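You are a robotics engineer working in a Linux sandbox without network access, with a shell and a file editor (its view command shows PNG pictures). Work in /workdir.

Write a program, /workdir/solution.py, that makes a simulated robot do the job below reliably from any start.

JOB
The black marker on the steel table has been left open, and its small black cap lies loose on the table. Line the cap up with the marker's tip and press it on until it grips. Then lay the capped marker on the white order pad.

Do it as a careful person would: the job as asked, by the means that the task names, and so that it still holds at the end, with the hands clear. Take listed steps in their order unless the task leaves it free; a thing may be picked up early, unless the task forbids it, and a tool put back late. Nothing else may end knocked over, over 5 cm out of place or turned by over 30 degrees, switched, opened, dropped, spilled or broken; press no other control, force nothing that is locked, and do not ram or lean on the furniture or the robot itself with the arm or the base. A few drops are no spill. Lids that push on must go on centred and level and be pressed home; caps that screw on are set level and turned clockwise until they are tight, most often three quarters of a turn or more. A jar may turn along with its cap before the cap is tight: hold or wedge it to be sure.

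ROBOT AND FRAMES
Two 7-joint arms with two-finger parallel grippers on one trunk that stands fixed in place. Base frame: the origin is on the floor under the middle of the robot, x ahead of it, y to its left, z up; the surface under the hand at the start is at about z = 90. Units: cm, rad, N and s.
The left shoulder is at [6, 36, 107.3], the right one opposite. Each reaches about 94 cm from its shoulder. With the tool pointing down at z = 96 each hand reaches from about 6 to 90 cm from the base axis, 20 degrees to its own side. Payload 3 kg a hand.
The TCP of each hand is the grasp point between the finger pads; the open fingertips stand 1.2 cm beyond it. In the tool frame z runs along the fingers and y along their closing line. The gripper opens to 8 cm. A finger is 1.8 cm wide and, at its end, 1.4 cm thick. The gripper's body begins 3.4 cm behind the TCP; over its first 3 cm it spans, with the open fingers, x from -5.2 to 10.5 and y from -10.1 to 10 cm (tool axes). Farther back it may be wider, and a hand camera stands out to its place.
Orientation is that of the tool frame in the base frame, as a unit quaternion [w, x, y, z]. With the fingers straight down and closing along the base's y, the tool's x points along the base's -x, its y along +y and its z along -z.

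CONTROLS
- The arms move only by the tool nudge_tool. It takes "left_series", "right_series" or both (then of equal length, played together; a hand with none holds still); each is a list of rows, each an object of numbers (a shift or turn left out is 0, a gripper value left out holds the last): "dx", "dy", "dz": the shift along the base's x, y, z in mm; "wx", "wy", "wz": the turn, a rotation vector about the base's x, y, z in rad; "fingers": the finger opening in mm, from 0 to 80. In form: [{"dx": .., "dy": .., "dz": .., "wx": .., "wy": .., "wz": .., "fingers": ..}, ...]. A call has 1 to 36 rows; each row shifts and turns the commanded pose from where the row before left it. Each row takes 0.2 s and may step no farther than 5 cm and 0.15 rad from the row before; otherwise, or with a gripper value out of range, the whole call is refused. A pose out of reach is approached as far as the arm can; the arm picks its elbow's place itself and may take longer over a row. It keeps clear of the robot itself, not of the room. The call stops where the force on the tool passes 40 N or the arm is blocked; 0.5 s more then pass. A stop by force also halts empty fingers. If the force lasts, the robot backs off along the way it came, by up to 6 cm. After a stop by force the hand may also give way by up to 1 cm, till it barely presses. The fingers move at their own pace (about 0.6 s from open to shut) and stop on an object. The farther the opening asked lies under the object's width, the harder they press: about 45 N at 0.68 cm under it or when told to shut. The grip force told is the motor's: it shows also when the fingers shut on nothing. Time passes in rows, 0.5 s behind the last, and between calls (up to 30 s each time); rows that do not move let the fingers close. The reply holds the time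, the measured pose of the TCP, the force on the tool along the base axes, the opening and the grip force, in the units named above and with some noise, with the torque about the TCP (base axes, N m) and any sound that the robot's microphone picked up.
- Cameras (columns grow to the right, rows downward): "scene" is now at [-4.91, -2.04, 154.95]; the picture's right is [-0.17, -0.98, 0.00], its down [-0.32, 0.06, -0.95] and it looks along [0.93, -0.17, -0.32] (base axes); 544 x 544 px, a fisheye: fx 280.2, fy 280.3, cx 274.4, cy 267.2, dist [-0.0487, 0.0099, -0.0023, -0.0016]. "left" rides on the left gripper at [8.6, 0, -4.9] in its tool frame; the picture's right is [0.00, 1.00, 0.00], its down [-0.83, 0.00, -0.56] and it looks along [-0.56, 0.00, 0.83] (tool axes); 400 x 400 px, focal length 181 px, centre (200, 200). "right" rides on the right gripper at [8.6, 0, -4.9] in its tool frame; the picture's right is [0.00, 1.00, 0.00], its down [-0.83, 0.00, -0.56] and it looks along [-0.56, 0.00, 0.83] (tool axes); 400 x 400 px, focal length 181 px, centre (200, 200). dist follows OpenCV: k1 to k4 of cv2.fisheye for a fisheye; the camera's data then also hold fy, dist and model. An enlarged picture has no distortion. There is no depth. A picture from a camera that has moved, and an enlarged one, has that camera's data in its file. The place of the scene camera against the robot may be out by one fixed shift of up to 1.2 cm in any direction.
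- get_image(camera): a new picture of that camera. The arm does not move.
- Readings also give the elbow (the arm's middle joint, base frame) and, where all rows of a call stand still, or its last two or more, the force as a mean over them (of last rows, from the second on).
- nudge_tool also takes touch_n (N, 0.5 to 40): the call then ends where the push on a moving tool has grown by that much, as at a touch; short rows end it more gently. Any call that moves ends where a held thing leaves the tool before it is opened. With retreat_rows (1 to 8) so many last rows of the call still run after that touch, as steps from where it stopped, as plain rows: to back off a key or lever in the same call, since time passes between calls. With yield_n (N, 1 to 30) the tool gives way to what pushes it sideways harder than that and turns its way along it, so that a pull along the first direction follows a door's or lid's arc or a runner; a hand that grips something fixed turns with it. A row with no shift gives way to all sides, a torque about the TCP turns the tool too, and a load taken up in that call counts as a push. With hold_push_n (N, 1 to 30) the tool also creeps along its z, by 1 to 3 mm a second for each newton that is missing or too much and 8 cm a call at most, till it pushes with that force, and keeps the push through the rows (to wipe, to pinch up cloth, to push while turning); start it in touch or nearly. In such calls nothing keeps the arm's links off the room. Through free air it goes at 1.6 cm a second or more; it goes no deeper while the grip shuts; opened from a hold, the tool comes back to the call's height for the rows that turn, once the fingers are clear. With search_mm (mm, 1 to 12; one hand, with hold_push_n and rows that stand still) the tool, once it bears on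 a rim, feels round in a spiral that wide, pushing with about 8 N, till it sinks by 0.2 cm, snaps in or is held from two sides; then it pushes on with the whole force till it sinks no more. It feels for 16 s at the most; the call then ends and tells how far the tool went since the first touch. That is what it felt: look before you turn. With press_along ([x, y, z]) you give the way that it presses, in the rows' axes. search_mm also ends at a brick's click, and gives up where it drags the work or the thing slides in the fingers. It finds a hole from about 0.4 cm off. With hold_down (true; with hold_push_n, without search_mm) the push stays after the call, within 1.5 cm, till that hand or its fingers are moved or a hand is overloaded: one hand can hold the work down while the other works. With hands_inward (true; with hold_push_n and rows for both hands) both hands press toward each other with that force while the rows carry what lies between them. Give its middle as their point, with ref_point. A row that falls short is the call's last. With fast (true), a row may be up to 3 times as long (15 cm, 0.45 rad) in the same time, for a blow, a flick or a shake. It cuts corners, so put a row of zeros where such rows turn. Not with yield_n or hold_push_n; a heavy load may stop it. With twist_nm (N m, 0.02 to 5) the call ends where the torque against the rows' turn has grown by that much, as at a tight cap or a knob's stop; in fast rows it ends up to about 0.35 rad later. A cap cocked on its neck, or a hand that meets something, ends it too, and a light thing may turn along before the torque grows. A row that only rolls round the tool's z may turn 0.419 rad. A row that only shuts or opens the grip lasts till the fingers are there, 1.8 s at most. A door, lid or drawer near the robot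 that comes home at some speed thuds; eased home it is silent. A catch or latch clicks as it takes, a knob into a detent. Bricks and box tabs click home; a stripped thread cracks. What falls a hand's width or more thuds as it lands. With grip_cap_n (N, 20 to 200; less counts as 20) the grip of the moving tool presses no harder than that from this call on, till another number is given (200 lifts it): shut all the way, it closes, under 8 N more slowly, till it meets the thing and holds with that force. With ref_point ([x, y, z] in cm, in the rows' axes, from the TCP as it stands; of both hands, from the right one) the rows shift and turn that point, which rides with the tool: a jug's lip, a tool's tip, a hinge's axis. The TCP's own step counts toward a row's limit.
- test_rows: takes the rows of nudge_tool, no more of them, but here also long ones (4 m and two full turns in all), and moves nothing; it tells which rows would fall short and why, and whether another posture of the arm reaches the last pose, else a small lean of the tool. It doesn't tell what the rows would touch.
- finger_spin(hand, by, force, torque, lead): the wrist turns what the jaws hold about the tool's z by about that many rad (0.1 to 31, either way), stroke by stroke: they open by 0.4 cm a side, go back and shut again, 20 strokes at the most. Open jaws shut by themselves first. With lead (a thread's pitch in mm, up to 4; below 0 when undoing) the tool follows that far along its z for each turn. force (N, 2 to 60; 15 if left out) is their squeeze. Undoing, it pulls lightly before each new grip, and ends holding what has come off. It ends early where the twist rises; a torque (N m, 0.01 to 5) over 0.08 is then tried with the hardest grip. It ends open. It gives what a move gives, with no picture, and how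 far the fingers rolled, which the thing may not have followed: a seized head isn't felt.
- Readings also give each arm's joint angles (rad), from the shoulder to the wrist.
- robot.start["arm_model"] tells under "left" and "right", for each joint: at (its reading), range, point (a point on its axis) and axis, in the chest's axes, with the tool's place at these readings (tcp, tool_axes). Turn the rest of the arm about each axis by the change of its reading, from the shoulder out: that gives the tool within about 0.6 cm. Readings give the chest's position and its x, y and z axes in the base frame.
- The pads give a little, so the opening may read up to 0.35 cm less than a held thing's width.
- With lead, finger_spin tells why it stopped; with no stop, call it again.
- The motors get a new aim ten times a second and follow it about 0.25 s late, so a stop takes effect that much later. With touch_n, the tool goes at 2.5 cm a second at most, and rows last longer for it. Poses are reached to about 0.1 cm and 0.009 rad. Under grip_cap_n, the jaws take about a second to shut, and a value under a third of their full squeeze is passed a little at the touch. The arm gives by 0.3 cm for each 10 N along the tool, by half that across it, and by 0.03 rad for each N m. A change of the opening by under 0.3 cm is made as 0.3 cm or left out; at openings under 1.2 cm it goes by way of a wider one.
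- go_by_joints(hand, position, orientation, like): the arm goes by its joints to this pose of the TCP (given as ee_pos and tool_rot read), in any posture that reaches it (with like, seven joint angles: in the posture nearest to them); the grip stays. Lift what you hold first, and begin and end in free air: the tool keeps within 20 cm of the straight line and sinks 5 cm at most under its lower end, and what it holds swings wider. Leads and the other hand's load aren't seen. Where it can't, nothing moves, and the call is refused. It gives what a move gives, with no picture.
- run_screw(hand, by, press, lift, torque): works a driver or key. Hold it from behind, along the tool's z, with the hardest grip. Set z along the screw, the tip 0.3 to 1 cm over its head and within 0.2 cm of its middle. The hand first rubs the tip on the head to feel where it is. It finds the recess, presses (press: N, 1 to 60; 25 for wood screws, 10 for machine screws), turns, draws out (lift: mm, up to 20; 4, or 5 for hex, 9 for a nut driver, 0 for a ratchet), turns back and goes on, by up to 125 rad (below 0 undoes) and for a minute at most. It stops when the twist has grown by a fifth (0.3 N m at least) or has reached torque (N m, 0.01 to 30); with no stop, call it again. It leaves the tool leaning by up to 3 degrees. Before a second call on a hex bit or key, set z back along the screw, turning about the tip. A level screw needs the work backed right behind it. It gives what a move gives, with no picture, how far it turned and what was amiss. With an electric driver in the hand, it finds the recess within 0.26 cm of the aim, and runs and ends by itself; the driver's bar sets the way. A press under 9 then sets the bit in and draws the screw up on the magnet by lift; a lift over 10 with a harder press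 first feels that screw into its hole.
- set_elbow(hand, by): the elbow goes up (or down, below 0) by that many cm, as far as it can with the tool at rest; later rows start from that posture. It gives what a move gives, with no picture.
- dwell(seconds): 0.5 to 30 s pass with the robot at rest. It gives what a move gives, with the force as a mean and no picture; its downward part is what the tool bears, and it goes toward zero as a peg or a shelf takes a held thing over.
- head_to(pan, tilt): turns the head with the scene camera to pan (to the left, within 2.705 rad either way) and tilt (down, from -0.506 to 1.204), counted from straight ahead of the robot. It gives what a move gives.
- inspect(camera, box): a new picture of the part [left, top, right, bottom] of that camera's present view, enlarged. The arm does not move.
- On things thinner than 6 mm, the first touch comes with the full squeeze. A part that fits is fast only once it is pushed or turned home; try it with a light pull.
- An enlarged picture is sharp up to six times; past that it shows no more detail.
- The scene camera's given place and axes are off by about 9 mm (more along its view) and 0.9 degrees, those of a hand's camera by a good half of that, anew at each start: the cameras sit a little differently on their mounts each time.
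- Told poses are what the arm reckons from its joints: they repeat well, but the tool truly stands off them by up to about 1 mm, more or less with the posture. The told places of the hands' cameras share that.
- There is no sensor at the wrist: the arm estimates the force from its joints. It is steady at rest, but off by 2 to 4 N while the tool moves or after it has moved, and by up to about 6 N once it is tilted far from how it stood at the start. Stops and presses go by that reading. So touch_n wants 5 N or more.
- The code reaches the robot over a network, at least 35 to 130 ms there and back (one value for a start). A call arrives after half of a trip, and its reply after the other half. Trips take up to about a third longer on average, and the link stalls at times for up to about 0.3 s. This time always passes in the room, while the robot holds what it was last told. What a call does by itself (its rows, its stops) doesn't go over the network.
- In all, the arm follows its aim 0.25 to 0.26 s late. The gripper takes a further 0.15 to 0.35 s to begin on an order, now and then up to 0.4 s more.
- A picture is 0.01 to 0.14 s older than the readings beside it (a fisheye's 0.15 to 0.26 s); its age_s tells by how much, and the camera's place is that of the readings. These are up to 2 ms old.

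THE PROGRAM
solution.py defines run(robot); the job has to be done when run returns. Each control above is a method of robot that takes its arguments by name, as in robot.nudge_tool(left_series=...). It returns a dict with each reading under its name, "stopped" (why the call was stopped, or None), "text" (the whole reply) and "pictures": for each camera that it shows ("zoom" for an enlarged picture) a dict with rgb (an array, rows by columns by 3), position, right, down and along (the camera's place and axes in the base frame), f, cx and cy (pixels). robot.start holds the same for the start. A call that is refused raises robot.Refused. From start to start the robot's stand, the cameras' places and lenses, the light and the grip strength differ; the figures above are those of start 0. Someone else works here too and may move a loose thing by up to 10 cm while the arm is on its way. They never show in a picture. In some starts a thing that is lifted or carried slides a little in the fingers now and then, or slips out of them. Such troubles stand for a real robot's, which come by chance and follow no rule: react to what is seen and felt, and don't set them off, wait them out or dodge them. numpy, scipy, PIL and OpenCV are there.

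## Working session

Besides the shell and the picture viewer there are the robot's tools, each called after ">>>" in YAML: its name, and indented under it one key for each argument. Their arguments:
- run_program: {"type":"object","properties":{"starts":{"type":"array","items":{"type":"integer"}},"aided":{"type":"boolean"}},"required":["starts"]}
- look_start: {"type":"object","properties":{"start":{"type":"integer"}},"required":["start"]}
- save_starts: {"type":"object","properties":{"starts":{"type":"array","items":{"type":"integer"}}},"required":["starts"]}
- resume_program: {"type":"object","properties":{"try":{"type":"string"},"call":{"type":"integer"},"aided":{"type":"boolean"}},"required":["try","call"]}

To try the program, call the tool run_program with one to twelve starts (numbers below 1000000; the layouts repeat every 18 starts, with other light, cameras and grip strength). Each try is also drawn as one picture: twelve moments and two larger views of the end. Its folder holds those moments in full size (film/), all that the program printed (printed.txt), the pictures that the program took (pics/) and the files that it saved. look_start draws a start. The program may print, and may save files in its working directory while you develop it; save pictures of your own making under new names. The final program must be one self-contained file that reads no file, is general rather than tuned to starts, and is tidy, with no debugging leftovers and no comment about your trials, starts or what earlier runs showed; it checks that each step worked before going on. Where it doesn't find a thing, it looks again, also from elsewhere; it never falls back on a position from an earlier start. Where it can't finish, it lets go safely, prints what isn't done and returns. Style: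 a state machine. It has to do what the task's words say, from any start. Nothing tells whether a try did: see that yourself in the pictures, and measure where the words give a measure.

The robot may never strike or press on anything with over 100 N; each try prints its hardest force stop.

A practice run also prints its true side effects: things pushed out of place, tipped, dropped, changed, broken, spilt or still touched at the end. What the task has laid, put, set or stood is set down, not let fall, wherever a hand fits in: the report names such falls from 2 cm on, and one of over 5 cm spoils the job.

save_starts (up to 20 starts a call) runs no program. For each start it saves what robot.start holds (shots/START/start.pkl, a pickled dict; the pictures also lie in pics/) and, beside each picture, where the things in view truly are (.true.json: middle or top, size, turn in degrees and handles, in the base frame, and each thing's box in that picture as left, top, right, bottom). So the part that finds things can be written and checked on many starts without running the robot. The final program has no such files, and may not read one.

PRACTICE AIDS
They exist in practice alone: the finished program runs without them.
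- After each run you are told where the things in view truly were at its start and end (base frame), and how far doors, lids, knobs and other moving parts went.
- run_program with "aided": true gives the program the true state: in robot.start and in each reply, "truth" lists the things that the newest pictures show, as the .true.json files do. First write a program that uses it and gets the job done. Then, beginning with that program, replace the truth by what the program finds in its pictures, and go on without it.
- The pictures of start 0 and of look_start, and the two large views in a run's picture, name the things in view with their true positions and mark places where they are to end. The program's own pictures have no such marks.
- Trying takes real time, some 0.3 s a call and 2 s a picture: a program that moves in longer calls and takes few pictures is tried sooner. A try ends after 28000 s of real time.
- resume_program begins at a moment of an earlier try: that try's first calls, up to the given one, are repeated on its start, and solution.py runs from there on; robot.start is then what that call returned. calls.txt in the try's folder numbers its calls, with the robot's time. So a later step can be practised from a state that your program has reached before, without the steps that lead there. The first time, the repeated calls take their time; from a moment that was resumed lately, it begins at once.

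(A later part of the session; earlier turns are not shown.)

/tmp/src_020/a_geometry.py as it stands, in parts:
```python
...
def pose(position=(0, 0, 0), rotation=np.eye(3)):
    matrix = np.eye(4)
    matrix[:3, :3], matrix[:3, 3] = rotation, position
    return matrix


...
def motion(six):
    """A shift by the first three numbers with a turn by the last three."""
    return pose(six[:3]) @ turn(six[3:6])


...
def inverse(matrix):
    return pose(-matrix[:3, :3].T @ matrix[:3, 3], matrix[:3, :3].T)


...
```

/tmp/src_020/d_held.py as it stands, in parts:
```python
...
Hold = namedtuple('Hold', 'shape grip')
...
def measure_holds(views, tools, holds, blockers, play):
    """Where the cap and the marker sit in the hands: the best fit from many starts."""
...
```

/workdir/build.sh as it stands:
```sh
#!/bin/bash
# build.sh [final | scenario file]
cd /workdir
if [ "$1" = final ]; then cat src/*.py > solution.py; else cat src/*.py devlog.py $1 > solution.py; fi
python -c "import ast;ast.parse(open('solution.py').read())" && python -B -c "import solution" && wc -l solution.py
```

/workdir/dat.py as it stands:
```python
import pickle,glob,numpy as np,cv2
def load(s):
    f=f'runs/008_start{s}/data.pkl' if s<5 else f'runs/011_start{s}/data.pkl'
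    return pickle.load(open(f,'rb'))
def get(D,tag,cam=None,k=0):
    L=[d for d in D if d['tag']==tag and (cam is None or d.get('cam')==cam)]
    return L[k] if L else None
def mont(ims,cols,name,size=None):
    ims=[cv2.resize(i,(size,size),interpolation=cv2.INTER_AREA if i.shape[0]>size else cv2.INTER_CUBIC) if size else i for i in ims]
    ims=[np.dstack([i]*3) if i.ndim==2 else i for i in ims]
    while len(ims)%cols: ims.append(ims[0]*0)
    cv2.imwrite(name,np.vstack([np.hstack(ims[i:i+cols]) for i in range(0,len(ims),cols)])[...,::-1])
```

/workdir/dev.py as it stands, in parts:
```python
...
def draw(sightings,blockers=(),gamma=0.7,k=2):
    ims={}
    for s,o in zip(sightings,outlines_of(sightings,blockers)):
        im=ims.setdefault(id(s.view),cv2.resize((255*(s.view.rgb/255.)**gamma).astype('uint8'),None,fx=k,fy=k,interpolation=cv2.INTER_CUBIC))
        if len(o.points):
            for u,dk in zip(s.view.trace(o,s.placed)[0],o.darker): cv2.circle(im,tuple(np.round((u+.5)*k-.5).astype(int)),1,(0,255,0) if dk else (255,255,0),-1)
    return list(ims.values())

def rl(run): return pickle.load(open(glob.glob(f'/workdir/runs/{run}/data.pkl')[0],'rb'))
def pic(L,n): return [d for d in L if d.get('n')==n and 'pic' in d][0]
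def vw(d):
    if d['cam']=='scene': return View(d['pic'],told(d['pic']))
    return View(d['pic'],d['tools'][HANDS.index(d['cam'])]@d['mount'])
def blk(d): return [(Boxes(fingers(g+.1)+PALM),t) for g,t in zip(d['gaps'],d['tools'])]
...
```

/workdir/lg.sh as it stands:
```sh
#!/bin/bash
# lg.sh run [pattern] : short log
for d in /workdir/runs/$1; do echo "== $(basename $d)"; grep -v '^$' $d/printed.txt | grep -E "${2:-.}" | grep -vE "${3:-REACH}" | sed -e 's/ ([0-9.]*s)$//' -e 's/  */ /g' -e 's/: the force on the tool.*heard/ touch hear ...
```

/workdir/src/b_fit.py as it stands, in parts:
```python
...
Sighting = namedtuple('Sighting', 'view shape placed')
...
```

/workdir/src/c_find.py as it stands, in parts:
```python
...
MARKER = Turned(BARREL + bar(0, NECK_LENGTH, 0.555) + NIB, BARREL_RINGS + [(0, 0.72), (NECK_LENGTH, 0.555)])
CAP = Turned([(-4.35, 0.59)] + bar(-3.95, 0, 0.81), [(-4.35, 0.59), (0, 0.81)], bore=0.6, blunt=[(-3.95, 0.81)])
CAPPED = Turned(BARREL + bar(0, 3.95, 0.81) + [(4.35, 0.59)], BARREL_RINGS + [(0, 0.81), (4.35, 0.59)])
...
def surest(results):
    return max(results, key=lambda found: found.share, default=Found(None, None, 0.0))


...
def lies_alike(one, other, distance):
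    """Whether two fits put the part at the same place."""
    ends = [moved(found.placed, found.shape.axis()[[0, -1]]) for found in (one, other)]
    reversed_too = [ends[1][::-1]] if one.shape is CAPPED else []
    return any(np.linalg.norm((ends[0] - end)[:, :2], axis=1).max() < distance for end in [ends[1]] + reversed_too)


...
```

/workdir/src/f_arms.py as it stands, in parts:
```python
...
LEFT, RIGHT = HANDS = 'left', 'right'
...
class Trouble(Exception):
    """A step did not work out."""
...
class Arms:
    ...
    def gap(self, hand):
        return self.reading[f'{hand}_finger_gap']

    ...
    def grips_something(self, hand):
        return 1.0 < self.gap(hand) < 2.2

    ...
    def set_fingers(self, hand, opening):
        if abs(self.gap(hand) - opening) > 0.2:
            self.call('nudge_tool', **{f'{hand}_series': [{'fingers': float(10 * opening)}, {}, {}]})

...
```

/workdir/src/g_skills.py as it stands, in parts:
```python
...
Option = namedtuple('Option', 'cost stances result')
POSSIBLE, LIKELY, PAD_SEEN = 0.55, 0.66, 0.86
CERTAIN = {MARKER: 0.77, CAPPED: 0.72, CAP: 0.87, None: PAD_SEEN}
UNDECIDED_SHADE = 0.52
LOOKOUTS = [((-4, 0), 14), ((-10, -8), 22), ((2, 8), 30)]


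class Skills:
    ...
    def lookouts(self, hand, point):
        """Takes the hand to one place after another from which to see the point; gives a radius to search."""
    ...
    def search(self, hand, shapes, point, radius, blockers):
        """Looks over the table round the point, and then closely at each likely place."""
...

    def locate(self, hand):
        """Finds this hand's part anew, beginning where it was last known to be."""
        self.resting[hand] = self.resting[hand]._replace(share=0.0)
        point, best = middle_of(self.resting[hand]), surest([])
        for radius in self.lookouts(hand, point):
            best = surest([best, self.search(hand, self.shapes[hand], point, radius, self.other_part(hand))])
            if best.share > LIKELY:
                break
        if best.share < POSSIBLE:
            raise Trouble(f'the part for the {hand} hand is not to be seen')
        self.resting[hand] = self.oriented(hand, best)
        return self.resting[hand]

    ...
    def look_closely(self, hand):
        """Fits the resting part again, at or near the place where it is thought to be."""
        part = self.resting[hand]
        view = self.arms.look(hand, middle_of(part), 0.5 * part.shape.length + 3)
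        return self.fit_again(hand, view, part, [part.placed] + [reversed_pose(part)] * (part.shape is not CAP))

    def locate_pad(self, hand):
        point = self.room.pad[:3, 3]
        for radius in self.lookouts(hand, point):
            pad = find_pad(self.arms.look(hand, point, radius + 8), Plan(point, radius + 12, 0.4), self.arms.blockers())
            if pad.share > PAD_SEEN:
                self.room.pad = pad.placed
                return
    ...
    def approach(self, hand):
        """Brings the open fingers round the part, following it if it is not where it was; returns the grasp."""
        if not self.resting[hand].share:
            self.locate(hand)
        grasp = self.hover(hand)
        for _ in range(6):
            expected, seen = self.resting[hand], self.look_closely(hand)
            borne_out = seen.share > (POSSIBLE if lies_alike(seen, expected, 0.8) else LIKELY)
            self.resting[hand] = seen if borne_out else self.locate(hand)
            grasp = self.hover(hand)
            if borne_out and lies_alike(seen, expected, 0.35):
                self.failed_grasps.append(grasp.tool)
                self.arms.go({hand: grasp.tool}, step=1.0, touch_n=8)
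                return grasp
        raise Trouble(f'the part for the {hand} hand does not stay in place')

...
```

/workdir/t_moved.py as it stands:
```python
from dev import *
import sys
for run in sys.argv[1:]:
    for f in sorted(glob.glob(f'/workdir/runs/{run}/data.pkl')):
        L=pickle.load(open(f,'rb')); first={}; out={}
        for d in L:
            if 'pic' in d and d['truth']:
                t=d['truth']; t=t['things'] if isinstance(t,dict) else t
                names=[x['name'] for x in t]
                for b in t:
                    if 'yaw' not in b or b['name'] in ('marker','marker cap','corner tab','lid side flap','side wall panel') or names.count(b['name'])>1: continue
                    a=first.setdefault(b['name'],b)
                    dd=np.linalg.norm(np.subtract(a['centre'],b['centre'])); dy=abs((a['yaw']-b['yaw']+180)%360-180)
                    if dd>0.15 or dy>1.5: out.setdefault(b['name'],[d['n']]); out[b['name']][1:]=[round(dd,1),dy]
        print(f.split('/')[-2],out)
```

View /workdir/v.png

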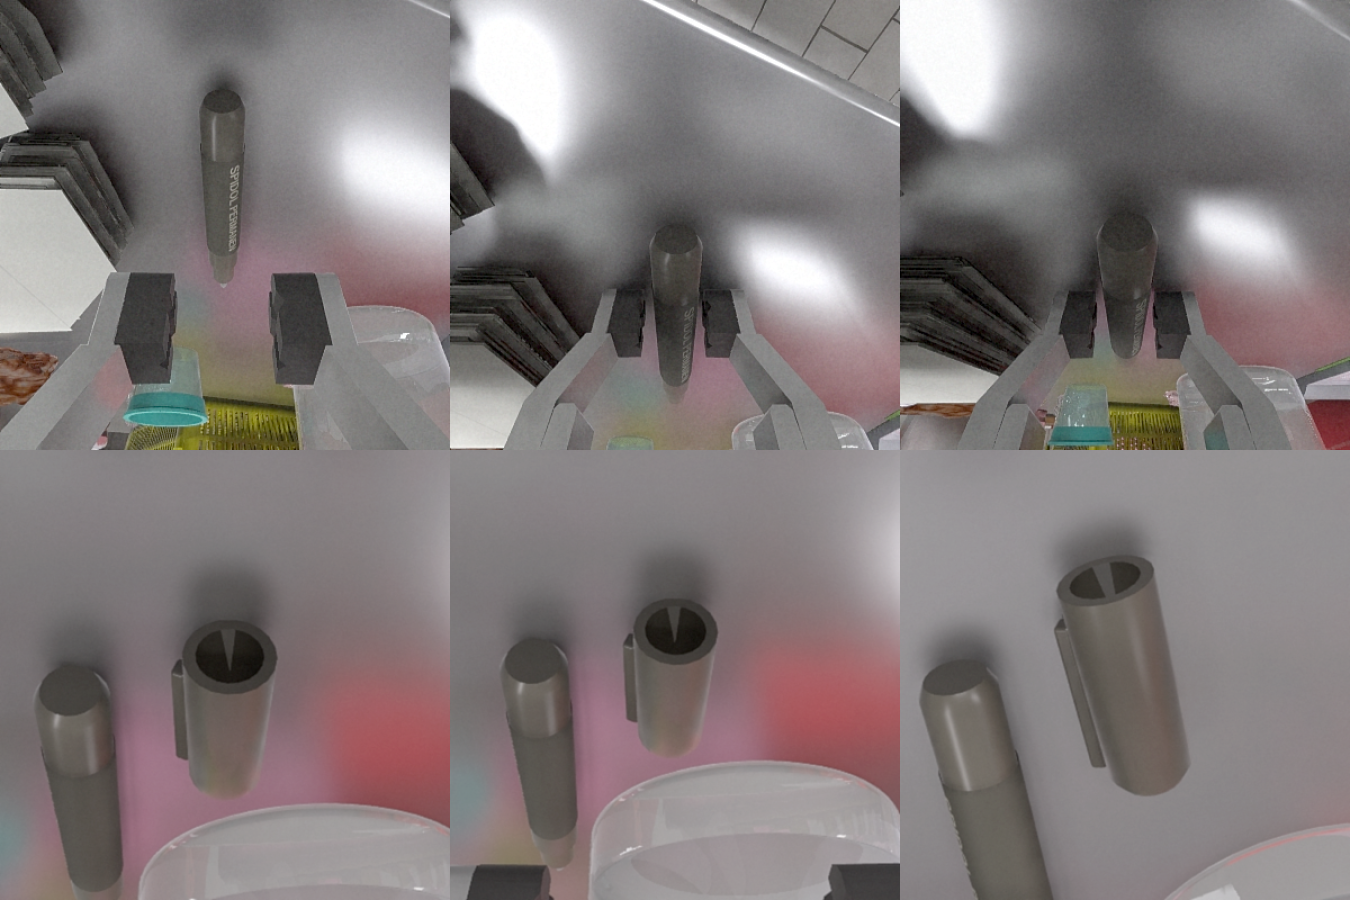

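```bash
cd /workdir; grep -l "not between the fingers" runs/*/printed.txt; for f in $(grep -l "not between the fingers" runs/*/printed.txt | grep -v 024_); do echo $f; grep -B4 "not between the fingers" $f | cut -c1-190; done | head -60
```

```text
runs/024_start5/printed.txt
```

```bash
cd /workdir; cat src/d_held.py; grep -h "pick_up" runs/*/printed.txt | awk '{print $4, $6}' | sort | uniq -c | awk '{printf "%s %s:%s  ", $2,$3,$1}'
```

```text
# ---------------------------------------------------------------------------------------------
# Measuring how the parts sit in the hands
# ---------------------------------------------------------------------------------------------
Hold = namedtuple('Hold', 'shape grip')
Hold.__doc__ = """A held part and its pose in the tool frame."""


def likely_grips(views, tool, hold, blockers, play):
    """Roughly where a held part may sit: between the pads it can slide, by up to play cm, and pivot.

    Gives the two likeliest grips and then the likeliest one without a pivot.
    """
    along, slack = hold.grip[:3, 2], max(0.04, play / 20)
    steps = grid(span(-play, play, slack), span(-0.2, 0.2, 0.1), span(-play / 2, play / 2, slack))
    shifts = steps @ np.array([along, Y, np.cross(along, Y)]) @ tool[:3, :3].T

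    def guess(pivot):
        grip = turn(pivot * Y) @ hold.grip
        sightings = [Sighting(view, hold.shape, tool @ grip) for view in views]
        support, shift = best_shift(sightings, shifts, slack, blockers)
        return support - 0.3 * abs(pivot) / hold.shape.length, pose(shift @ tool[:3, :3]) @ grip

    guesses = [guess(pivot) for pivot in span(-0.25 * play, 0.25 * play, 0.25 / hold.shape.length)]
    scores = np.array([score for score, _ in guesses])
    peaks = [guesses[k] for k in np.flatnonzero(scores == ndimage.maximum_filter1d(scores, 3))]
    return [grip for _, grip in leading(peaks, 2) + [guess(0.0)]]


def registered(view, parts, blockers):
    """The view with its camera shifted sideways so that parts whose poses are known lie on their pictures."""
    view = copy(view)
    for radius, slack in ((4.5, 0.15), (0.5, 0.04)):
        shifts = grid(*[span(-radius, radius, slack)] * 2) @ view.camera[:3, :2].T
        shift = best_shift([Sighting(view, *part) for part in parts], shifts, slack, blockers)[1]
        view.camera = pose(-shift) @ view.camera
    return view


Measure = namedtuple('Measure', 'score shares holds places errors views')
Measure.__doc__ = """A fit of both held parts: the share of each outline that each view bears out, the holds, the
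poses of the parts, and how far the two hands and the scene camera stand off their told poses."""


def fit_holds(views, tools, holds, blockers, errors=np.zeros(18)):
    """Fits both held parts to the pictures of the two hands' cameras and, last, the scene camera."""
    frame = pose((tools[0] + tools[1])[:3, 3] / 2, views[2].camera[:3, :3])

    def state(numbers):
        motions = [motion(six) for six in numbers.reshape(-1, 6)]
        offsets = [frame @ error @ inverse(frame) for error in motions[2:]]
        now = [hold._replace(grip=slide @ hold.grip) for hold, slide in zip(holds, motions)]
        return now, [offset @ tool @ hold.grip for offset, tool, hold in zip(offsets, tools, now)], offsets

    def sightings_at(numbers):
        _, places, offsets = state(numbers)
        return [Sighting(view, hold.shape, inverse(offset) @ placed)
                for view, offset in zip(views, offsets) for hold, placed in zip(holds, places)]

    slide, hand, head = [0.3, 0.05, 0.3, 0.008, 0.04, 0.008], [0.1] * 3 + [0.004] * 3, [0.2, 0.2, 1.0] + [0.014] * 3
    numbers, shares = fit(sightings_at, 2 * slide + 2 * hand + head, (0.2, 0.14, 0.1, 0.07, 0.05, 0.04, 0.03),
                          blockers, np.append(np.zeros(12), errors))
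    return Measure(np.sqrt(shares).sum(), shares.reshape(3, 2), *state(numbers)[:2], numbers[12:], views)


def measure_holds(views, tools, holds, blockers, play):
    """Where the cap and the marker sit in the hands: the best fit from many starts."""
    def with_marker(grip):
        scene = registered(views[2], [(CAP, tools[0] @ cap.grip), (MARKER, tools[1] @ grip)], blockers)
        return fit_holds([*views[:2], scene], tools, [cap, Hold(MARKER, grip)], blockers)

    def with_cap(grip, errors):
        return fit_holds(best.views, tools, [Hold(CAP, grip), best.holds[1]], blockers, errors)

    cap, marker = holds
    grips = likely_grips(views[:2], tools[1], marker, blockers + [(CAP, tools[0] @ cap.grip)], play)
    best, = leading(map(with_marker, grips + [marker.grip]), 1)
    grips = likely_grips(best.views, tools[0], cap, blockers + [(MARKER, tools[1] @ best.holds[1].grip)], play / 2)
    best, = leading([best] + [with_cap(grip, np.zeros(18)) for grip in grips], 1)
    for _ in range(3):
        score, grip = best.score, best.holds[0].grip
        pivoted = [with_cap(grip @ turn(pivot * X), best.errors) for pivot in (-0.1, -0.05, 0.05, 0.1)]
        shifted = [with_cap(grip, best.errors + side * shift) for shift in 0.25 * np.eye(3, 18) for side in (1, -1)]
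        best, = leading([best] + pivoted + shifted, 1)
        if best.score < score + 0.04:
            break
    return best
left 1.36:1  left 1.6:1  left 1.62:6  left 1.63:1  left 1.64:1  left 1.68:1  left 1.7:3  left 1.71:4  left 1.72:10  left 1.73:2  left 1.74:9  left 1.75:7  left 1.77:3  left 1.78:1  left 1.79:1  left 1.8:1  left 1.81:1  left 1.85:1  right 1.33:2  right 1.35:13  right 1.36:8  right 1.37:6  right 1.38:5  right 1.39:4  
```

```bash
cd /workdir; python - <<'E'
p='src/g_skills.py'; s=open(p).read()
def rep(a,b):
    global s
    assert s.count(a)==1,a
    s=s.replace(a,b)
rep("POSSIBLE, LIKELY, PAD_SEEN = 0.55, 0.66, 0.86","FAINT, POSSIBLE, LIKELY, PAD_SEEN = 0.4, 0.55, 0.66, 0.86")
rep("UNDECIDED_SHADE = 0.52\n","UNDECIDED_SHADE = 0.52\nLEAST_GAP_ON_CAP = 1.45\n")
rep("(POSSIBLE if lies_alike(seen, expected, 0.8) else LIKELY)","(FAINT if lies_alike(seen, expected, 0.8) else LIKELY)")
rep('''        part = self.resting[hand]
        if grasp.usable and part.shape is not CAPPED and not lies_alike(self.look_closely(hand), part, 0.6):
            raise Trouble(f'the part is not between the fingers of the {hand} hand')
        self.arms.set_fingers(hand, 0)
        if not self.arms.grips_something(hand):
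            raise Trouble(f'the {hand} hand has missed its part')
''','''        part = self.resting[hand]
        if grasp.usable and part.shape is not CAPPED:
            seen = self.look_closely(hand)
            if seen.share > CERTAIN[part.shape] and not lies_alike(seen, part, 0.6):
                raise Trouble(f'the part has moved under the {hand} hand')
        self.arms.set_fingers(hand, 0)
        if not self.arms.grips_something(hand) or (part.shape is CAP and self.arms.gap(hand) < LEAST_GAP_ON_CAP):
            self.resting[hand] = part._replace(share=0.0)
            raise Trouble(f'the {hand} hand has missed its part')
''')
rep('''        for radius in self.lookouts(hand, point):
            best = surest(''','''        for radius in self.lookouts(hand, point):
            if hand == LEFT and RIGHT in self.resting:
                self.note_marker(point, radius)
            best = surest(''')
rep('''    def locate(self, hand):''','''    def note_marker(self, point, radius):
        """The marker's end can pass for the cap, so the left hand first sees whether the marker lies round here."""
        marker = self.search(LEFT, self.shapes[RIGHT], point, radius, [])
        if marker.share > CERTAIN[marker.shape]:
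            self.resting[RIGHT] = marker

    def locate(self, hand):''')
open(p,'w').write(s)
E
./build.sh sc_slot.py
```

```text
1753 solution.py
```

>>> run_program:
  starts: [1,5,10]
  aided: true

```text
start 1: the program ran to its end; ended at 288 s after 293 calls; force stops 0; side effects: none; picture: runs/025_start1/film.png
truly, at the start (base frame, cm): marker middle [74.3, -9.5, 90.7], turned -78.0 degrees; order pad middle [70.8, 11.8, 90.7], turned -66.0 degrees; box lid middle [67.9, 33.2, 96.1], turned to 98.4 degrees (shut 98.0, open 0.0); fried-chicken box middle [70.8, 34.4, 95.9], turned -67.0 degrees; corner tab middle [64.8, -23.5, 92.5], turned to 0.0 degrees (shut 89.0, open 0.0); corner tab middle [65.0, -23.5, 92.5], turned to -0.0 degrees (shut 89.0, open 0.0); side wall panel middle [56.8, -27.8, 92.5], turned to -0.0 degrees (shut 80.0, open 0.0); side wall panel middle [56.6, -27.9, 92.5], turned to -0.0 degrees (shut 80.0, open 0.0); side wall panel middle [56.5, -28.4, 92.3], turned to 0.0 degrees (shut 80.0, open 0.0); back wall panel middle [70.4, -34.8, 92.5], turned to -0.1 degrees (shut 83.0, open 0.0); lid side flap middle [72.7, -19.8, 92.5], turned to -0.0 degrees (shut 101.0, open 0.0); lid side flap middle [72.6, -20.1, 92.3], turned to 0.0 degrees (shut 101.0, open 0.0); stiff spare blank middle [68.6, -36.1, 92.2], turned -62.0 degrees; stiff spare blank middle [68.6, -35.8, 92.0], turned -61.0 degrees; stiff spare blank middle [68.4, -35.9, 91.9], turned -62.0 degrees; blue-backed box blank middle [62.3, -39.0, 92.5], turned -63.0 degrees
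truly, at the end (base frame, cm): marker middle [68.6, 11.3, 91.5], turned -96.0 degrees; order pad middle [70.9, 11.8, 90.7], turned -66.0 degrees; corner tab middle [48.3, -32.0, 92.5], turned to 0.0 degrees (shut 89.0, open 0.0); corner tab middle [48.5, -31.7, 92.5], turned to 0.0 degrees (shut 89.0, open 0.0); corner tab middle [48.2, -32.5, 92.3], turned to 0.0 degrees (shut 89.0, open 0.0); side wall panel middle [56.6, -27.9, 92.5], turned to -0.0 degrees (shut 80.0, open 0.0); front wall panel middle [54.1, -43.1, 92.5], turned to 0.0 degrees (shut 83.0, open 0.0); front wall panel middle [54.0, -43.5, 92.3], turned to 0.0 degrees (shut 83.0, open 0.0); box lid middle [67.9, 33.2, 96.1], turned to 98.4 degrees (shut 98.0, open 0.0); blue-backed box blank middle [62.3, -39.0, 92.5], turned -63.0 degrees; corner tab middle [64.8, -23.5, 92.5], turned to 0.0 degrees (shut 89.0, open 0.0); fried-chicken box middle [70.8, 34.4, 95.9], turned -67.0 degrees; stiff spare blank middle [68.4, -35.9, 91.9], turned -62.0 degrees; stiff spare blank middle [68.6, -35.8, 92.0], turned -61.0 degrees; stiff spare blank middle [68.5, -36.3, 91.6], turned -64.0 degrees; stiff spare blank middle [68.3, -35.8, 91.1], turned -62.0 degrees
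truly, parts that move: box lid turns from 98 (shut) to 0 (open) degrees: 98.4 at the start, 98.4 to 98.4 on the way, 98.4 at the end; corner tab turns from 89 (shut) to 0 (open) degrees: 0 at the start, 0 to 0 on the way, 0 at the end; corner tab turns from 89 (shut) to 0 (open) degrees: -0 at the start, -0 to -0 on the way, -0 at the end; side wall panel turns from 80 (shut) to 0 (open) degrees: -0 at the start, -0 to -0 on the way, -0 at the end; side wall panel turns from 80 (shut) to 0 (open) degrees: -0 at the start, -0 to -0 on the way, -0 at the end; side wall panel turns from 80 (shut) to 0 (open) degrees: 0 at the start, 0 to 0 on the way, 0 at the end; back wall panel turns from 83 (shut) to 0 (open) degrees: -0.1 at the start, -0.1 to -0.1 on the way, -0.1 at the end; lid side flap turns from 101 (shut) to 0 (open) degrees: -0 at the start, -0 to -0 on the way, -0 at the end

start 5: the program ran to its end; ended at 240 s after 210 calls; force stops 0; side effects: none; picture: runs/025_start5/film.png
truly, at the start (base frame, cm): marker middle [69.3, -9.5, 90.7], turned -78.0 degrees; order pad middle [65.8, 11.8, 90.7], turned -66.0 degrees; box lid middle [62.9, 33.2, 96.1], turned to 98.4 degrees (shut 98.0, open 0.0); fried-chicken box middle [65.8, 34.4, 95.9], turned -67.0 degrees; corner tab middle [59.8, -23.5, 92.5], turned to 0.0 degrees (shut 89.0, open 0.0); corner tab middle [60.0, -23.4, 92.5], turned to -0.0 degrees (shut 89.0, open 0.0); lid side flap middle [67.8, -19.8, 92.5], turned to -0.0 degrees (shut 101.0, open 0.0); lid side flap middle [67.6, -20.1, 92.3], turned to 0.0 degrees (shut 101.0, open 0.0); back wall panel middle [65.4, -34.8, 92.5], turned to -0.1 degrees (shut 83.0, open 0.0); side wall panel middle [52.1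, -28.1, 92.4], turned to -0.0 degrees (shut 80.0, open 0.0); side wall panel middle [51.8, -27.8, 92.5], turned to -0.0 degrees (shut 80.0, open 0.0); side wall panel middle [51.6, -27.9, 92.5], turned to -0.0 degrees (shut 80.0, open 0.0); stiff spare blank middle [63.6, -36.1, 92.2], turned -62.0 degrees; stiff spare blank middle [63.6, -35.8, 92.0], turned -61.0 degrees; stiff spare blank middle [63.4, -35.8, 91.9], turned -62.0 degrees; box lid middle [74.1, -30.3, 92.5], turned to 0.0 degrees (shut 97.0, open 0.0)
truly, at the end (base frame, cm): marker middle [64.2, 11.4, 91.5], turned -93.0 degrees; order pad middle [65.8, 11.8, 90.7], turned -66.0 degrees; corner tab middle [43.6, -31.6, 92.5], turned to 0.0 degrees (shut 89.0, open 0.0); corner tab middle [43.8, -31.4, 92.5], turned to -0.0 degrees (shut 89.0, open 0.0); corner tab middle [43.5, -32.0, 92.3], turned to -0.0 degrees (shut 89.0, open 0.0); corner tab middle [43.4, -32.4, 92.3], turned to 0.0 degrees (shut 89.0, open 0.0); side wall panel middle [52.0, -27.6, 92.5], turned to 0.0 degrees (shut 80.0, open 0.0); side wall panel middle [51.9, -28.1, 92.3], turned to -0.0 degrees (shut 80.0, open 0.0); side wall panel middle [52.2, -27.5, 92.5], turned to -0.0 degrees (shut 80.0, open 0.0); box lid middle [62.9, 33.2, 96.1], turned to 98.4 degrees (shut 98.0, open 0.0); front wall panel middle [49.3, -42.9, 92.5], turned to 0.1 degrees (shut 83.0, open 0.0); front wall panel middle [49.1, -43.3, 92.3], turned to 0.0 degrees (shut 83.0, open 0.0); front wall panel middle [49.3, -43.5, 92.3], turned to 0.0 degrees (shut 83.0, open 0.0); blue-backed box blank middle [57.5, -38.8, 92.5], turned -63.0 degrees; fried-chicken box middle [65.8, 34.4, 95.9], turned -67.0 degrees; corner tab middle [60.2, -23.3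, 92.6], turned to -0.0 degrees (shut 89.0, open 0.0)
truly, parts that move: box lid turns from 98 (shut) to 0 (open) degrees: 98.4 at the start, 98.4 to 98.4 on the way, 98.4 at the end; corner tab turns from 89 (shut) to 0 (open) degrees: 0 at the start, 0 to 0 on the way, 0 at the end; corner tab turns from 89 (shut) to 0 (open) degrees: -0 at the start, -0 to -0 on the way, -0 at the end; lid side flap turns from 101 (shut) to 0 (open) degrees: -0 at the start, -0 to -0 on the way, -0 at the end; lid side flap turns from 101 (shut) to 0 (open) degrees: 0 at the start, 0 to 0 on the way, 0 at the end; back wall panel turns from 83 (shut) to 0 (open) degrees: -0.1 at the start, -0.1 to 1.7 on the way, 1.7 at the end; side wall panel turns from 80 (shut) to 0 (open) degrees: -0 at the start, -0 to -0 on the way, -0 at the end; side wall panel turns from 80 (shut) to 0 (open) degrees: -0 at the start, -0 to -0 on the way, -0 at the end

start 10: the program ran to its end; ended at 625 s after 733 calls; force stops 0; side effects: none; picture: runs/025_start10/film.png
truly, at the start (base frame, cm): marker middle [74.3, -9.5, 90.7], turned -78.0 degrees; order pad middle [70.8, 11.8, 90.7], turned -66.0 degrees; box lid middle [67.9, 33.2, 96.1], turned to 98.4 degrees (shut 98.0, open 0.0); fried-chicken box middle [70.8, 34.4, 95.9], turned -67.0 degrees; side wall panel middle [56.6, -27.9, 92.5], turned to -0.0 degrees (shut 80.0, open 0.0); side wall panel middle [56.8, -27.8, 92.5], turned to -0.0 degrees (shut 80.0, open 0.0); side wall panel middle [56.7, -28.2, 92.3], turned to -0.0 degrees (shut 80.0, open 0.0); side wall panel middle [56.5, -28.4, 92.3], turned to 0.0 degrees (shut 80.0, open 0.0); corner tab middle [64.8, -23.5, 92.5], turned to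 0.0 degrees (shut 89.0, open 0.0); corner tab middle [65.0, -23.4, 92.5], turned to -0.0 degrees (shut 89.0, open 0.0); corner tab middle [48.7, -32.1, 92.4], turned to 0.0 degrees (shut 89.0, open 0.0); corner tab middle [48.5, -31.7, 92.5], turned to 0.0 degrees (shut 89.0, open 0.0); corner tab middle [48.3, -32.0, 92.5], turned to 0.0 degrees (shut 89.0, open 0.0); corner tab middle [48.2, -32.5, 92.3], turned to 0.0 degrees (shut 89.0, open 0.0); blue-backed box blank middle [62.3, -39.0, 92.5], turned -63.0 degrees; stiff spare blank middle [68.6, -36.1, 92.2], turned -62.0 degrees
truly, at the end (base frame, cm): marker middle [68.8, 11.0, 91.5], turned -94.0 degrees; order pad middle [70.9, 11.8, 90.7], turned -66.0 degrees; corner tab middle [48.3, -32.0, 92.5], turned to 0.0 degrees (shut 89.0, open 0.0); corner tab middle [48.5, -31.7, 92.5], turned to 0.0 degrees (shut 89.0, open 0.0); corner tab middle [48.2, -32.5, 92.3], turned to 0.0 degrees (shut 89.0, open 0.0); side wall panel middle [56.6, -27.9, 92.5], turned to -0.0 degrees (shut 80.0, open 0.0); side wall panel middle [56.8, -27.8, 92.5], turned to -0.0 degrees (shut 80.0, open 0.0); front wall panel middle [54.1, -43.1, 92.5], turned to 0.0 degrees (shut 83.0, open 0.0); front wall panel middle [54.0, -43.4, 92.3], turned to 0.0 degrees (shut 83.0, open 0.0); box lid middle [67.9, 33.2, 96.1], turned to 98.4 degrees (shut 98.0, open 0.0); blue-backed box blank middle [62.3, -39.0, 92.5], turned -63.0 degrees; corner tab middle [64.8, -23.5, 92.5], turned to 0.0 degrees (shut 89.0, open 0.0); fried-chicken box middle [70.8, 34.4, 95.9], turned -67.0 degrees; stiff spare blank middle [68.4, -35.8, 91.9], turned -62.0 degrees; stiff spare blank middle [68.6, -35.8, 92.0], turned -61.0 degrees; stiff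 spare blank middle [68.5, -36.3, 91.6], turned -64.0 degrees
truly, parts that move: box lid turns from 98 (shut) to 0 (open) degrees: 98.4 at the start, 98.4 to 98.4 on the way, 98.4 at the end; side wall panel turns from 80 (shut) to 0 (open) degrees: -0 at the start, -0 to -0 on the way, -0 at the end; side wall panel turns from 80 (shut) to 0 (open) degrees: -0 at the start, -0 to -0 on the way, -0 at the end; side wall panel turns from 80 (shut) to 0 (open) degrees: -0 at the start, -0 to -0 on the way, -0 at the end; side wall panel turns from 80 (shut) to 0 (open) degrees: 0 at the start, 0 to 0 on the way, 0 at the end; corner tab turns from 89 (shut) to 0 (open) degrees: 0 at the start, 0 to 0 on the way, 0 at the end; corner tab turns from 89 (shut) to 0 (open) degrees: -0 at the start, -0 to -0 on the way, -0 at the end; corner tab turns from 89 (shut) to 0 (open) degrees: 0 at the start, 0 to 0 on the way, 0 at the end
```

```bash
cd /workdir; W=165 ./lg.sh '025_start10' '^[A-Z]|pick_up|oriented|EXC|let_go|stopped|measure|end_shade|hover' 'zzz' | head -80; python t_moved.py '025*'
```

```text
== 025_start10
PUSHED [73.7 -6.1 90.7] -78.0
PUSHED 3.5 5 (array([78.7, -5.2, 90.7]), -78.0)
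 [73 #54] hover left cost 0.0 [67.05 -5.87 93.3 ] r[0. 0. 0.] open 4.0 usable True clear 1.3
 [91 #89] end_shade 0.62 CAP [74.17 -5.95 90.81] 12 sh 0.76
 [91 #89] oriented CAP [75.21 -5.83 89.3 ] 13 sh 0.78 TRUE ker[78.7, -5.2, 90.7]-78.0/90 cap[71.8, -3.6, 90.8]-74.0/90
 [95 #95] hover left cost 12.4 [74.99 -5.88 91.61] r[ 2. -17. 13.] open 2.8 usable False clear -0.3
 [115 #120] end_shade 0.39 CAP [71.85 -3.47 90.81] -164 sh 0.82
 [115 #130] oriented CAP [71.8 -3.38 90.7 ] -164 sh 0.79 TRUE ker[78.7, -5.2, 90.7]-78.0/90 cap[71.8, -3.6, 90.8]-74.0/90
 [119 #138] hover left cost 11.8 [72.02 -3.31 91.61] r[ 2. -17. 16.] open 4.0 usable False clear 0.9
 [121 #144] hover left cost 11.7 [71.5 -3.64 91.53] r[ 1. -10. 15.] open 4.0 usable False clear 0.8
 [124 #145] call ['left_series'] stopped=stopped in row 6 (left hand) touch heard=None
TAKE_CAP: the left hand did not get there (stopped in row 6 (left hand): the force on the tool changed by as much as was asked; the commanded pose now lies on the ro
 [128 #152] hover left cost 12.4 [71.5 -3.64 91.61] r[ 2. -17. 15.] open 4.0 usable False clear 0.8
 [129 #159] hover left cost 11.8 [72.18 -3.44 91.61] r[ 2. -17. 15.] open 4.0 usable False clear 0.7
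 [132 #160] call ['left_series'] stopped=stopped in row 7 (left hand) touch heard=None
TAKE_CAP: the left hand did not get there (stopped in row 7 (left hand): the force on the tool changed by as much as was asked; the commanded pose now lies on the ro
 [136 #168] hover left cost 12.4 [71.41 -3.65 91.61] r[ 2. -17. 15.] open 4.0 usable False clear 0.8
 [138 #176] hover left cost 12.4 [71.37 -3.66 91.61] r[ 2. -17. 15.] open 4.0 usable False clear 0.7
 [141 #177] call ['left_series'] stopped=stopped in row 6 (left hand) touch heard=None
TAKE_CAP: the left hand did not get there (stopped in row 6 (left hand): the force on the tool changed by as much as was asked; the commanded pose now lies on the ro
 [207 #239] end_shade 0.38 CAP [71.84 -3.44 90.81] -164 sh 0.80
 [207 #249] oriented CAP [71.83 -3.39 90.63] -164 sh 0.81 TRUE ker[79.0, -5.3, 90.7]-80.0/90 cap[71.8, -3.6, 90.8]-74.0/90
 [212 #254] hover left cost 10.9 [71.28 -3.55 91.4 ] r[ 0. 0. 16.] open 4.0 usable False clear -0.2
 [213 #259] hover left cost 10.9 [71.39 -3.64 91.4 ] r[ 0. 0. 15.] open 4.0 usable False clear -0.2
 [220 #262] pick_up left gap 1.75 F 27.3 grip [1.48 0. 0.49] [ 1. 0. -0.03]
 [230 #270] call ['left_series'] stopped=stopped in row 6 (left hand) touch heard=None
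 [233 #272] let_go left CAP [ 64.73 -15.03 91.04] -85 sh 1.00
 [237 #278] hover left cost 2.4 [ 64.71 -14.8 91.7 ] r[-29. 26. 92.] open 4.0 usable True clear 1.4
 [239 #284] hover left cost 2.4 [ 64.38 -14.98 91.7 ] r[-29. 26. 93.] open 4.0 usable True clear 1.4
 [240 #290] hover left cost 2.4 [ 64.38 -14.95 91.7 ] r[-29. 26. 93.] open 4.0 usable True clear 1.4
 [247 #294] pick_up left gap 1.8 F 27.0 grip [1.5 0. 2.15] [0.82 0. 0.57]
 [259 #316] hover right cost 15.5 [73.9 -6.03 91.66] r[ 2. -24. 11.] open 4.0 usable False clear 1.2
 [261 #327] hover right cost 15.5 [74.34 -6.11 91.66] r[ 2. -24. 10.] open 4.0 usable False clear 1.2
 [264 #338] hover right cost 15.5 [74.39 -6.11 91.66] r[ 2. -24. 11.] open 4.0 usable False clear 1.2
 [270 #341] pick_up right gap 1.38 F 27.1 grip [-7.5 0. 4.17] [-0.91 0. 0.42]
 [276 #347] call ['right_series'] stopped=stopped in row 5 (right hand) touch heard=None
 [280 #349] let_go right MARKER [72.65 -5.9 91.08] 0 sh 1.00
 [283 #353] hover right cost 0.0 [71.55 -5.9 91.4 ] r[0. 0. 0.] open 4.0 usable True clear 1.5
 [284 #357] hover right cost 0.0 [71.84 -5.86 91.4 ] r[0. 0. 0.] open 4.0 usable True clear 1.4
 [291 #361] pick_up right gap 1.38 F 27.6 grip [-4.53 0. 0.66] [-1. 0. 0.01]
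 [303 #378] measure_holds sh [0.88 0.71 0.81 0.68 0.19 0.53] mouth [-0.56 0.01 4.12] ang [ 1.8 -0.6] cap [ 1.67 -0.02 2.75] [0.84 0.01 0.54] mk [-4.29 0.02 0.5 ] [-1
 [313 #382] measure_holds sh [0.86 0.67 0.86 0.68 0.04 0.86] mouth [ 0.05 -0.07 4.38] ang [-0.1 -0.2] cap [ 1.66 -0.04 2.75] [0.84 0.01 0.54] mk [-4.32 -0. 0.48] [-1
 [325 #389] measure_holds sh [0.76 0.68 0.94 0.77 0.43 0.18] mouth [0.01 0.03 2.09] ang [-0.2 1.1] cap [ 1.56 -0.03 2.87] [ 0.84 -0.01 0.54] mk [-4.33 0.02 0.5 ] [-1
PRESS: the parts do not show clearly in the hands
 [344 #408] measure_holds sh [0.92 0.76 0.63 0.67 0.13 0.87] mouth [-0.33 0.1 4.08] ang [-7. 0.3] cap [ 1.73 -0.02 3.08] [0.77 0.01 0.64] mk [-4.35 0.02 0.52] [-1. -
 [352 #412] measure_holds sh [0.9 0.73 0.83 0.67 0.82 0.86] mouth [-0.01 0.01 4.57] ang [5.6 0.2] cap [ 1.66 -0.01 3.07] [0.83 0.01 0.56] mk [-4.2 0.01 0.47] [-1. -0
 [360 #416] measure_holds sh [0.92 0.67 0.84 0.71 0.31 0.83] mouth [0.01 0.02 4.43] ang [-0.2 0.7] cap [ 1.66 -0.02 3.07] [ 0.83 -0. 0.56] mk [-4.28 0.02 0.5 ] [-1. 
 [373 #423] measure_holds sh [0.89 0.73 0.82 0.74 0.51 0.1 ] mouth [-0.08 -0.03 2.14] ang [-0.2 0.3] cap [ 1.59 -0.01 3.16] [ 0.83 -0. 0.55] mk [-4.32 0.02 0.51] [-1
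PRESS: the parts do not show clearly in the hands
 [386 #438] call ['left_series'] stopped=stopped in row 7 (left hand): the held thing left the tool; the commanded pose is now the measured one heard=None
LINE_UP: the part has slipped out of the left hand
 [401 #454] end_shade 0.62 CAP [69.45 8.62 91.56] -164 sh 0.73
 [406 #463] end_shade 0.55 CAP [69.45 8.35 91.56] -164 sh 0.77
 [406 #463] oriented CAP [69.48 8.68 91.27] 17 sh 0.87 TRUE ker[70.6, -14.5, 97.2]-90.0/90
TAKE_CAP: there is no room to take the part with the left hand
TAKE_CAP: there is no room to take the part with the left hand
TAKE_CAP: there is no room to take the part with the left hand
 [424 #543] call ['right_series'] stopped=stopped in row 4 (right hand) touch heard=None
 [428 #545] let_go right MARKER [70.65 -5.95 91.11] 0 sh 1.00
 [486 #595] end_shade 0.49 CAP [69.45 8.57 91.56] -163 sh 0.75
 [494 #607] end_shade 0.57 CAP [69.35 8.34 91.56] -164 sh 0.75
 [494 #607] oriented CAP [69.49 8.66 91.22] -163 sh 0.88 TRUE ker[70.7, -6.0, 90.7]-90.0/90 cap[69.4, 8.4, 91.5]106.0/90
 [502 #614] hover left cost 12.4 [69.71 8.72 92.41] r[ 4. -24. 17.] open 4.0 usable False clear 1.3
 [503 #620] hover left cost 12.3 [70.02 8.56 92.41] r[ 3. -24. 13.] open 4.0 usable False clear 1.2
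 [503 #625] hover left cost 12.3 [70.04 8.55 92.41] r[ 3. -24. 13.] open 4.0 usable False clear 1.2
 [510 #628] pick_up left gap 1.85 F 27.1 grip [ 2.51 0. -0.16] [ 0.93 0. -0.38]
TAKE_CAP: there is no room to put the part down
 [520 #639] hover right cost 0.0 [69.6 -5.86 91.4 ] r[ 0. 0. -0.] open 4.0 usable True clear 1.5
 [521 #643] hover right cost 0.0 [69.74 -5.96 91.4 ] r[0. 0. 0.] open 4.0 usable True clear 1.5
 [528 #647] pick_up right gap 1.38 F 27.5 grip [-4.46 0. 0.63] [-1. 0. 0.01]
 [542 #674] measure_holds sh [0.88 0.65 0.89 0.72 0.67 0.85] mouth [ 0.08 -0.08 4.77] ang [-2.1 -0.1] cap [ 2.77 0.05 -0.38] [ 0.93 -0.01 -0.36] mk [-4.24 -0.01 0.61
 [556 #681] measure_holds sh [0.8 0. 0.89 0.9 0.76 0.92] mouth [-0.04 0.02 2.26] ang [0.5 1. ] cap [ 2.82 0.01 -0.39] [ 0.93 -0.03 -0.36] mk [-4.02 0.01 0.53] [-1. -
 [572 #687] call ['left_series'] stopped=None heard=snap
 [605 #714] call ['right_series'] stopped=stopped in row 6 (right hand) touch heard=None
 [608 #716] let_go right CAPPED [69.04 11.2 92.09] -7 sh 1.00
 [613 #723] oriented CAPPED [69.32 11.03 91.61] -7 sh 0.95 TRUE ker[68.8, 11.0, 91.5]-94.0/89 cap[74.3, 10.3, 91.6]82.0/89
The capped marker lies on the order pad.
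025_start1 {'fried-chicken box': [27, np.float64(24.9), 23.0]}
025_start10 {'fried-chicken box': [188, np.float64(24.8), 23.0]}
025_start5 {'fried-chicken box': [32, np.float64(24.8), 23.0]}
```

```bash
cd /workdir; W=165 ./lg.sh '025_start5' '^[A-Z]|pick_up|oriented|EXC|let_go|stopped|hover|route' 'zzz' | head -40;  W=165 ./lg.sh '025_start1' '^[A-Z]|pick_up|oriented|EXC|let_go|stopped|end_shade' 'zzz' | head -30
```

```text
== 025_start5
 [42 #36] choose route right [[64.0, -9.0, 100.0], [68.0, -7.0, 98.0]] clear 0.7 ends [4.36 0.69]
PUSHED [ 70.3 -13.8 90.7] -78.0
PUSHED -4.5 0 (array([ 70.3, -13.8, 90.7]), -78.0)
 [65 #49] hover left cost 0.0 [62.2 -5.93 93.3 ] r[0. 0. 0.] open 4.0 usable True clear 1.4
 [67 #53] hover left cost 0.0 [62.17 -5.97 93.3 ] r[0. 0. 0.] open 4.0 usable True clear 1.4
 [74 #57] pick_up left gap 1.71 F 43.9 grip [0.05 0. 3.36] [0.01 0. 1. ]
 [74 #60] choose route left [[62.0, -6.0, 97.0], [62.0, -6.0, 101.0], [62.0, 16.0, 101.0], [62.0, 16.0, 98.0]] clear 2.5 ends [4.67 3.97]
 [85 #68] hover right cost 0.9 [67.69 -9.84 91.4 ] r[ 0. 0. 12.] open 4.0 usable True clear 1.2
 [88 #74] oriented MARKER [ 70.11 -13.71 91.34] 12 sh 0.84 TRUE ker[70.3, -13.8, 90.7]-78.0/90 cap[61.9, 15.6, 96.9]-67.0/0
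 [95 #80] hover right cost 2.2 [ 69.03 -13.93 91.4 ] r[ 0. 0. 12.] open 2.3 usable True clear -0.7
 [99 #85] hover right cost 0.9 [ 69.32 -13.99 91.4 ] r[ 0. 0. 12.] open 2.8 usable True clear -0.7
 [102 #86] call ['right_series'] stopped=stopped in row 6 (right hand) touch heard=None
TAKE_MARKER: the right hand did not get there (stopped in row 6 (right hand): the force on the tool changed by as much as was asked; the commanded pose now lies on t
 [106 #90] hover right cost 1.8 [ 69.32 -13.99 91.53] r[ 1. -10. 12.] open 2.8 usable True clear -0.7
 [106 #93] hover right cost 1.8 [ 69.3 -14. 91.53] r[ 1. -10. 12.] open 2.8 usable True clear -0.7
 [110 #94] call ['right_series'] stopped=stopped in row 6 (right hand) touch heard=None
TAKE_MARKER: the right hand did not get there (stopped in row 6 (right hand): the force on the tool changed by as much as was asked; the commanded pose now lies on t
 [116 #102] hover right cost 13.5 [ 70.86 -13.67 91.4 ] r[ 0. 0. 12.] open 2.3 usable False clear -0.2
 [118 #109] hover right cost 13.5 [ 70.93 -13.64 91.4 ] r[ 0. 0. 12.] open 2.3 usable False clear -0.1
 [125 #112] pick_up right gap 1.35 F 43.9 grip [-2.9 0. 0.55] [-1. 0. 0.02]
 [125 #124] choose route right [[71.0, -14.0, 95.0], [68.0, -14.0, 95.0], [61.0, -9.0, 95.0], [64.0, -9.0, 95.0]] clear 1.2 ends [1.25 2.33]
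 [136 #129] call ['right_series'] stopped=stopped in row 5 (right hand) touch heard=None
 [139 #131] let_go right MARKER [64.01 -8.97 90.87] 57 sh 1.00
 [143 #135] hover right cost 1.0 [63.42 -9.9 91.4 ] r[ 0. 0. 57.] open 4.0 usable True clear 1.5
 [145 #139] hover right cost 1.0 [ 63.36 -10. 91.4 ] r[ 0. 0. 57.] open 4.0 usable True clear 1.5
 [152 #143] pick_up right gap 1.35 F 44.8 grip [-4.52 0. 0.44] [-1. 0. 0.02]
 [185 #168] call ['left_series'] stopped=None heard=snap
 [207 #188] choose route right [[65.0, -13.0, 98.0], [59.0, -13.0, 98.0], [57.0, 11.0, 98.0], [63.0, 11.0, 96.0]] clear 1.5 ends [4.23 1.53]
 [218 #193] call ['right_series'] stopped=stopped in row 6 (right hand) touch heard=None
 [221 #195] let_go right CAPPED [64.48 11.32 91.81] -7 sh 1.00
 [227 #203] oriented CAPPED [64.87 11.28 91.8 ] -7 sh 0.91 TRUE ker[64.2, 11.4, 91.5]-93.0/89 cap[69.7, 10.6, 91.6]165.0/89
The capped marker lies on the order pad.
== 025_start1
PUSHED [73.7 -6.6 90.7] -78.0
PUSHED 3.0 6.5 (array([80.1, -5.2, 90.7]), -78.0)
 [93 #82] end_shade 0.35 CAP [69.16 -4.04 90.81] 30 sh 0.85
 [93 #82] oriented CAP [69.55 -4.02 89.82] -150 sh 0.81 TRUE ker[80.1, -5.2, 90.7]-78.0/90 cap[69.2, -4.1, 90.8]-60.0/90
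 [112 #112] end_shade 0.35 CAP [69.15 -4.05 90.81] 30 sh 0.83
 [112 #112] oriented CAP [69.5 -4.1 89.84] -151 sh 0.82 TRUE ker[80.1, -5.2, 90.7]-78.0/90 cap[69.2, -4.1, 90.8]-60.0/90
 [124 #131] pick_up left gap 1.73 F 41.2 grip [0.86 0. 0.48] [ 1. 0. -0.03]
 [138 #144] let_go left CAP [ 65.03 -12.01 90.74] -84 sh 1.00
 [152 #162] pick_up left gap 1.79 F 41.6 grip [1.46 0. 2.12] [0.83 0. 0.56]
 [174 #194] pick_up right gap 1.36 F 40.9 grip [-7.43 0. 4.2 ] [-0.91 0. 0.42]
 [181 #202] call ['right_series'] stopped=stopped in row 6 (right hand) touch heard=None
 [184 #204] let_go right MARKER [73.11 -9.05 91. ] 0 sh 1.00
 [196 #216] pick_up right gap 1.36 F 40.5 grip [-4.49 0. 0.65] [-1. 0. 0.]
 [231 #243] call ['left_series'] stopped=None heard=snap
 [266 #273] call ['right_series'] stopped=stopped in row 6 (right hand) touch heard=None
 [270 #275] let_go right CAPPED [69.04 11.09 91.75] -8 sh 1.00
 [276 #283] oriented CAPPED [69.34 11.27 91.79] -7 sh 0.92 TRUE ker[68.6, 11.3, 91.5]-96.0/90 cap[74.2, 10.6, 91.6]83.0/90
The capped marker lies on the order pad.
```

```bash
cd /workdir; cat t_meas.py; cat > t_v2.py <<'E'
from dev import *
import sys
from PIL import Image
rows=[]
for a in sys.argv[1:]:
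    run,n=a.split(':'); n=int(n); L=rl(run)
    m=[d for d in L if d.get('n')==n and 'measure' in d][0]
    ds=[pic(L,n-2+k) for k in range(3)]
    views=[vw(d) for d in ds]
    for h,v,t,d in zip(HANDS,views,m['tools'],ds): v.camera=t@d['mount']
    holds=[Hold(s,g) for s,g in zip((CAP,MARKER),m['measure'])]
    r=measure_holds(views,m['tools'],holds,blk(ds[0]),m['play']); print(a,r.shares.ravel(),r.errors)
    frame = pose((m['tools'][0] + m['tools'][1])[:3, 3] / 2, r.views[2].camera[:3, :3])
    offs=[frame@motion(s)@inverse(frame) for s in r.errors.reshape(-1,6)]
    S=[Sighting(v,h.shape,inverse(o)@p) for v,o in zip(r.views,offs) for h,p in zip(r.holds,r.places)]
    rows.append(np.hstack([cv2.resize(i,(480,480),interpolation=cv2.INTER_AREA) for i in draw(S,blk(ds[0]))]))
Image.fromarray(np.vstack(rows)).save('v.png')
E
python t_v2.py 025_start10:382 025_start10:389 025_start10:423
```

```text
import sys,time
from dev import *
for run in sys.argv[1:]:
  L=rl(run)
  for m in [d for d in L if 'measure' in d][:2]:
    n=m['n']; ds=[pic(L,k) for k in (n-2,n-1,n)]
    views=[vw(d) for d in ds]; t0=time.time()
    r=measure_holds(views,ds[0]['tools'],[Hold(CAP,m['measure'][0]),Hold(MARKER,m['measure'][1])],blk(ds[0]),m['play'])
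    C,K=r.places; rel=inverse(K)@C
    print(run[4:],n,f'sh {r.shares.ravel()} mouth {rel[:3,3]} ang {np.degrees(rel[:2,2]).round(1)} cap {r.holds[0].grip[:3,3]} {r.holds[0].grip[:3,2]} mk {r.holds[1].grip[2,2]:.2f} e {r.errors[:3]-r.errors[6:9]} {time.time()-t0:.0f}s')
025_start10:382 [0.86 0.67 0.86 0.68 0.04 0.86] [-0.    0.    0.01  0.    0.   -0.   -0.01  0.02 -0.02 -0.    0.    0.    0.05 -0.09  1.09  0.   -0.01  0.01]
025_start10:389 [0.76 0.68 0.94 0.77 0.43 0.18] [ 0.08  0.06 -0.05  0.   -0.   -0.   -0.09 -0.03  0.05 -0.    0.    0.    0.02 -0.12  0.25  0.    0.   -0.01]
025_start10:423 [0.89 0.73 0.82 0.74 0.51 0.1 ] [-0.03  0.04 -0.05  0.   -0.   -0.    0.03 -0.02  0.05 -0.    0.    0.    0.   -0.07  0.29  0.    0.   -0.01]
```

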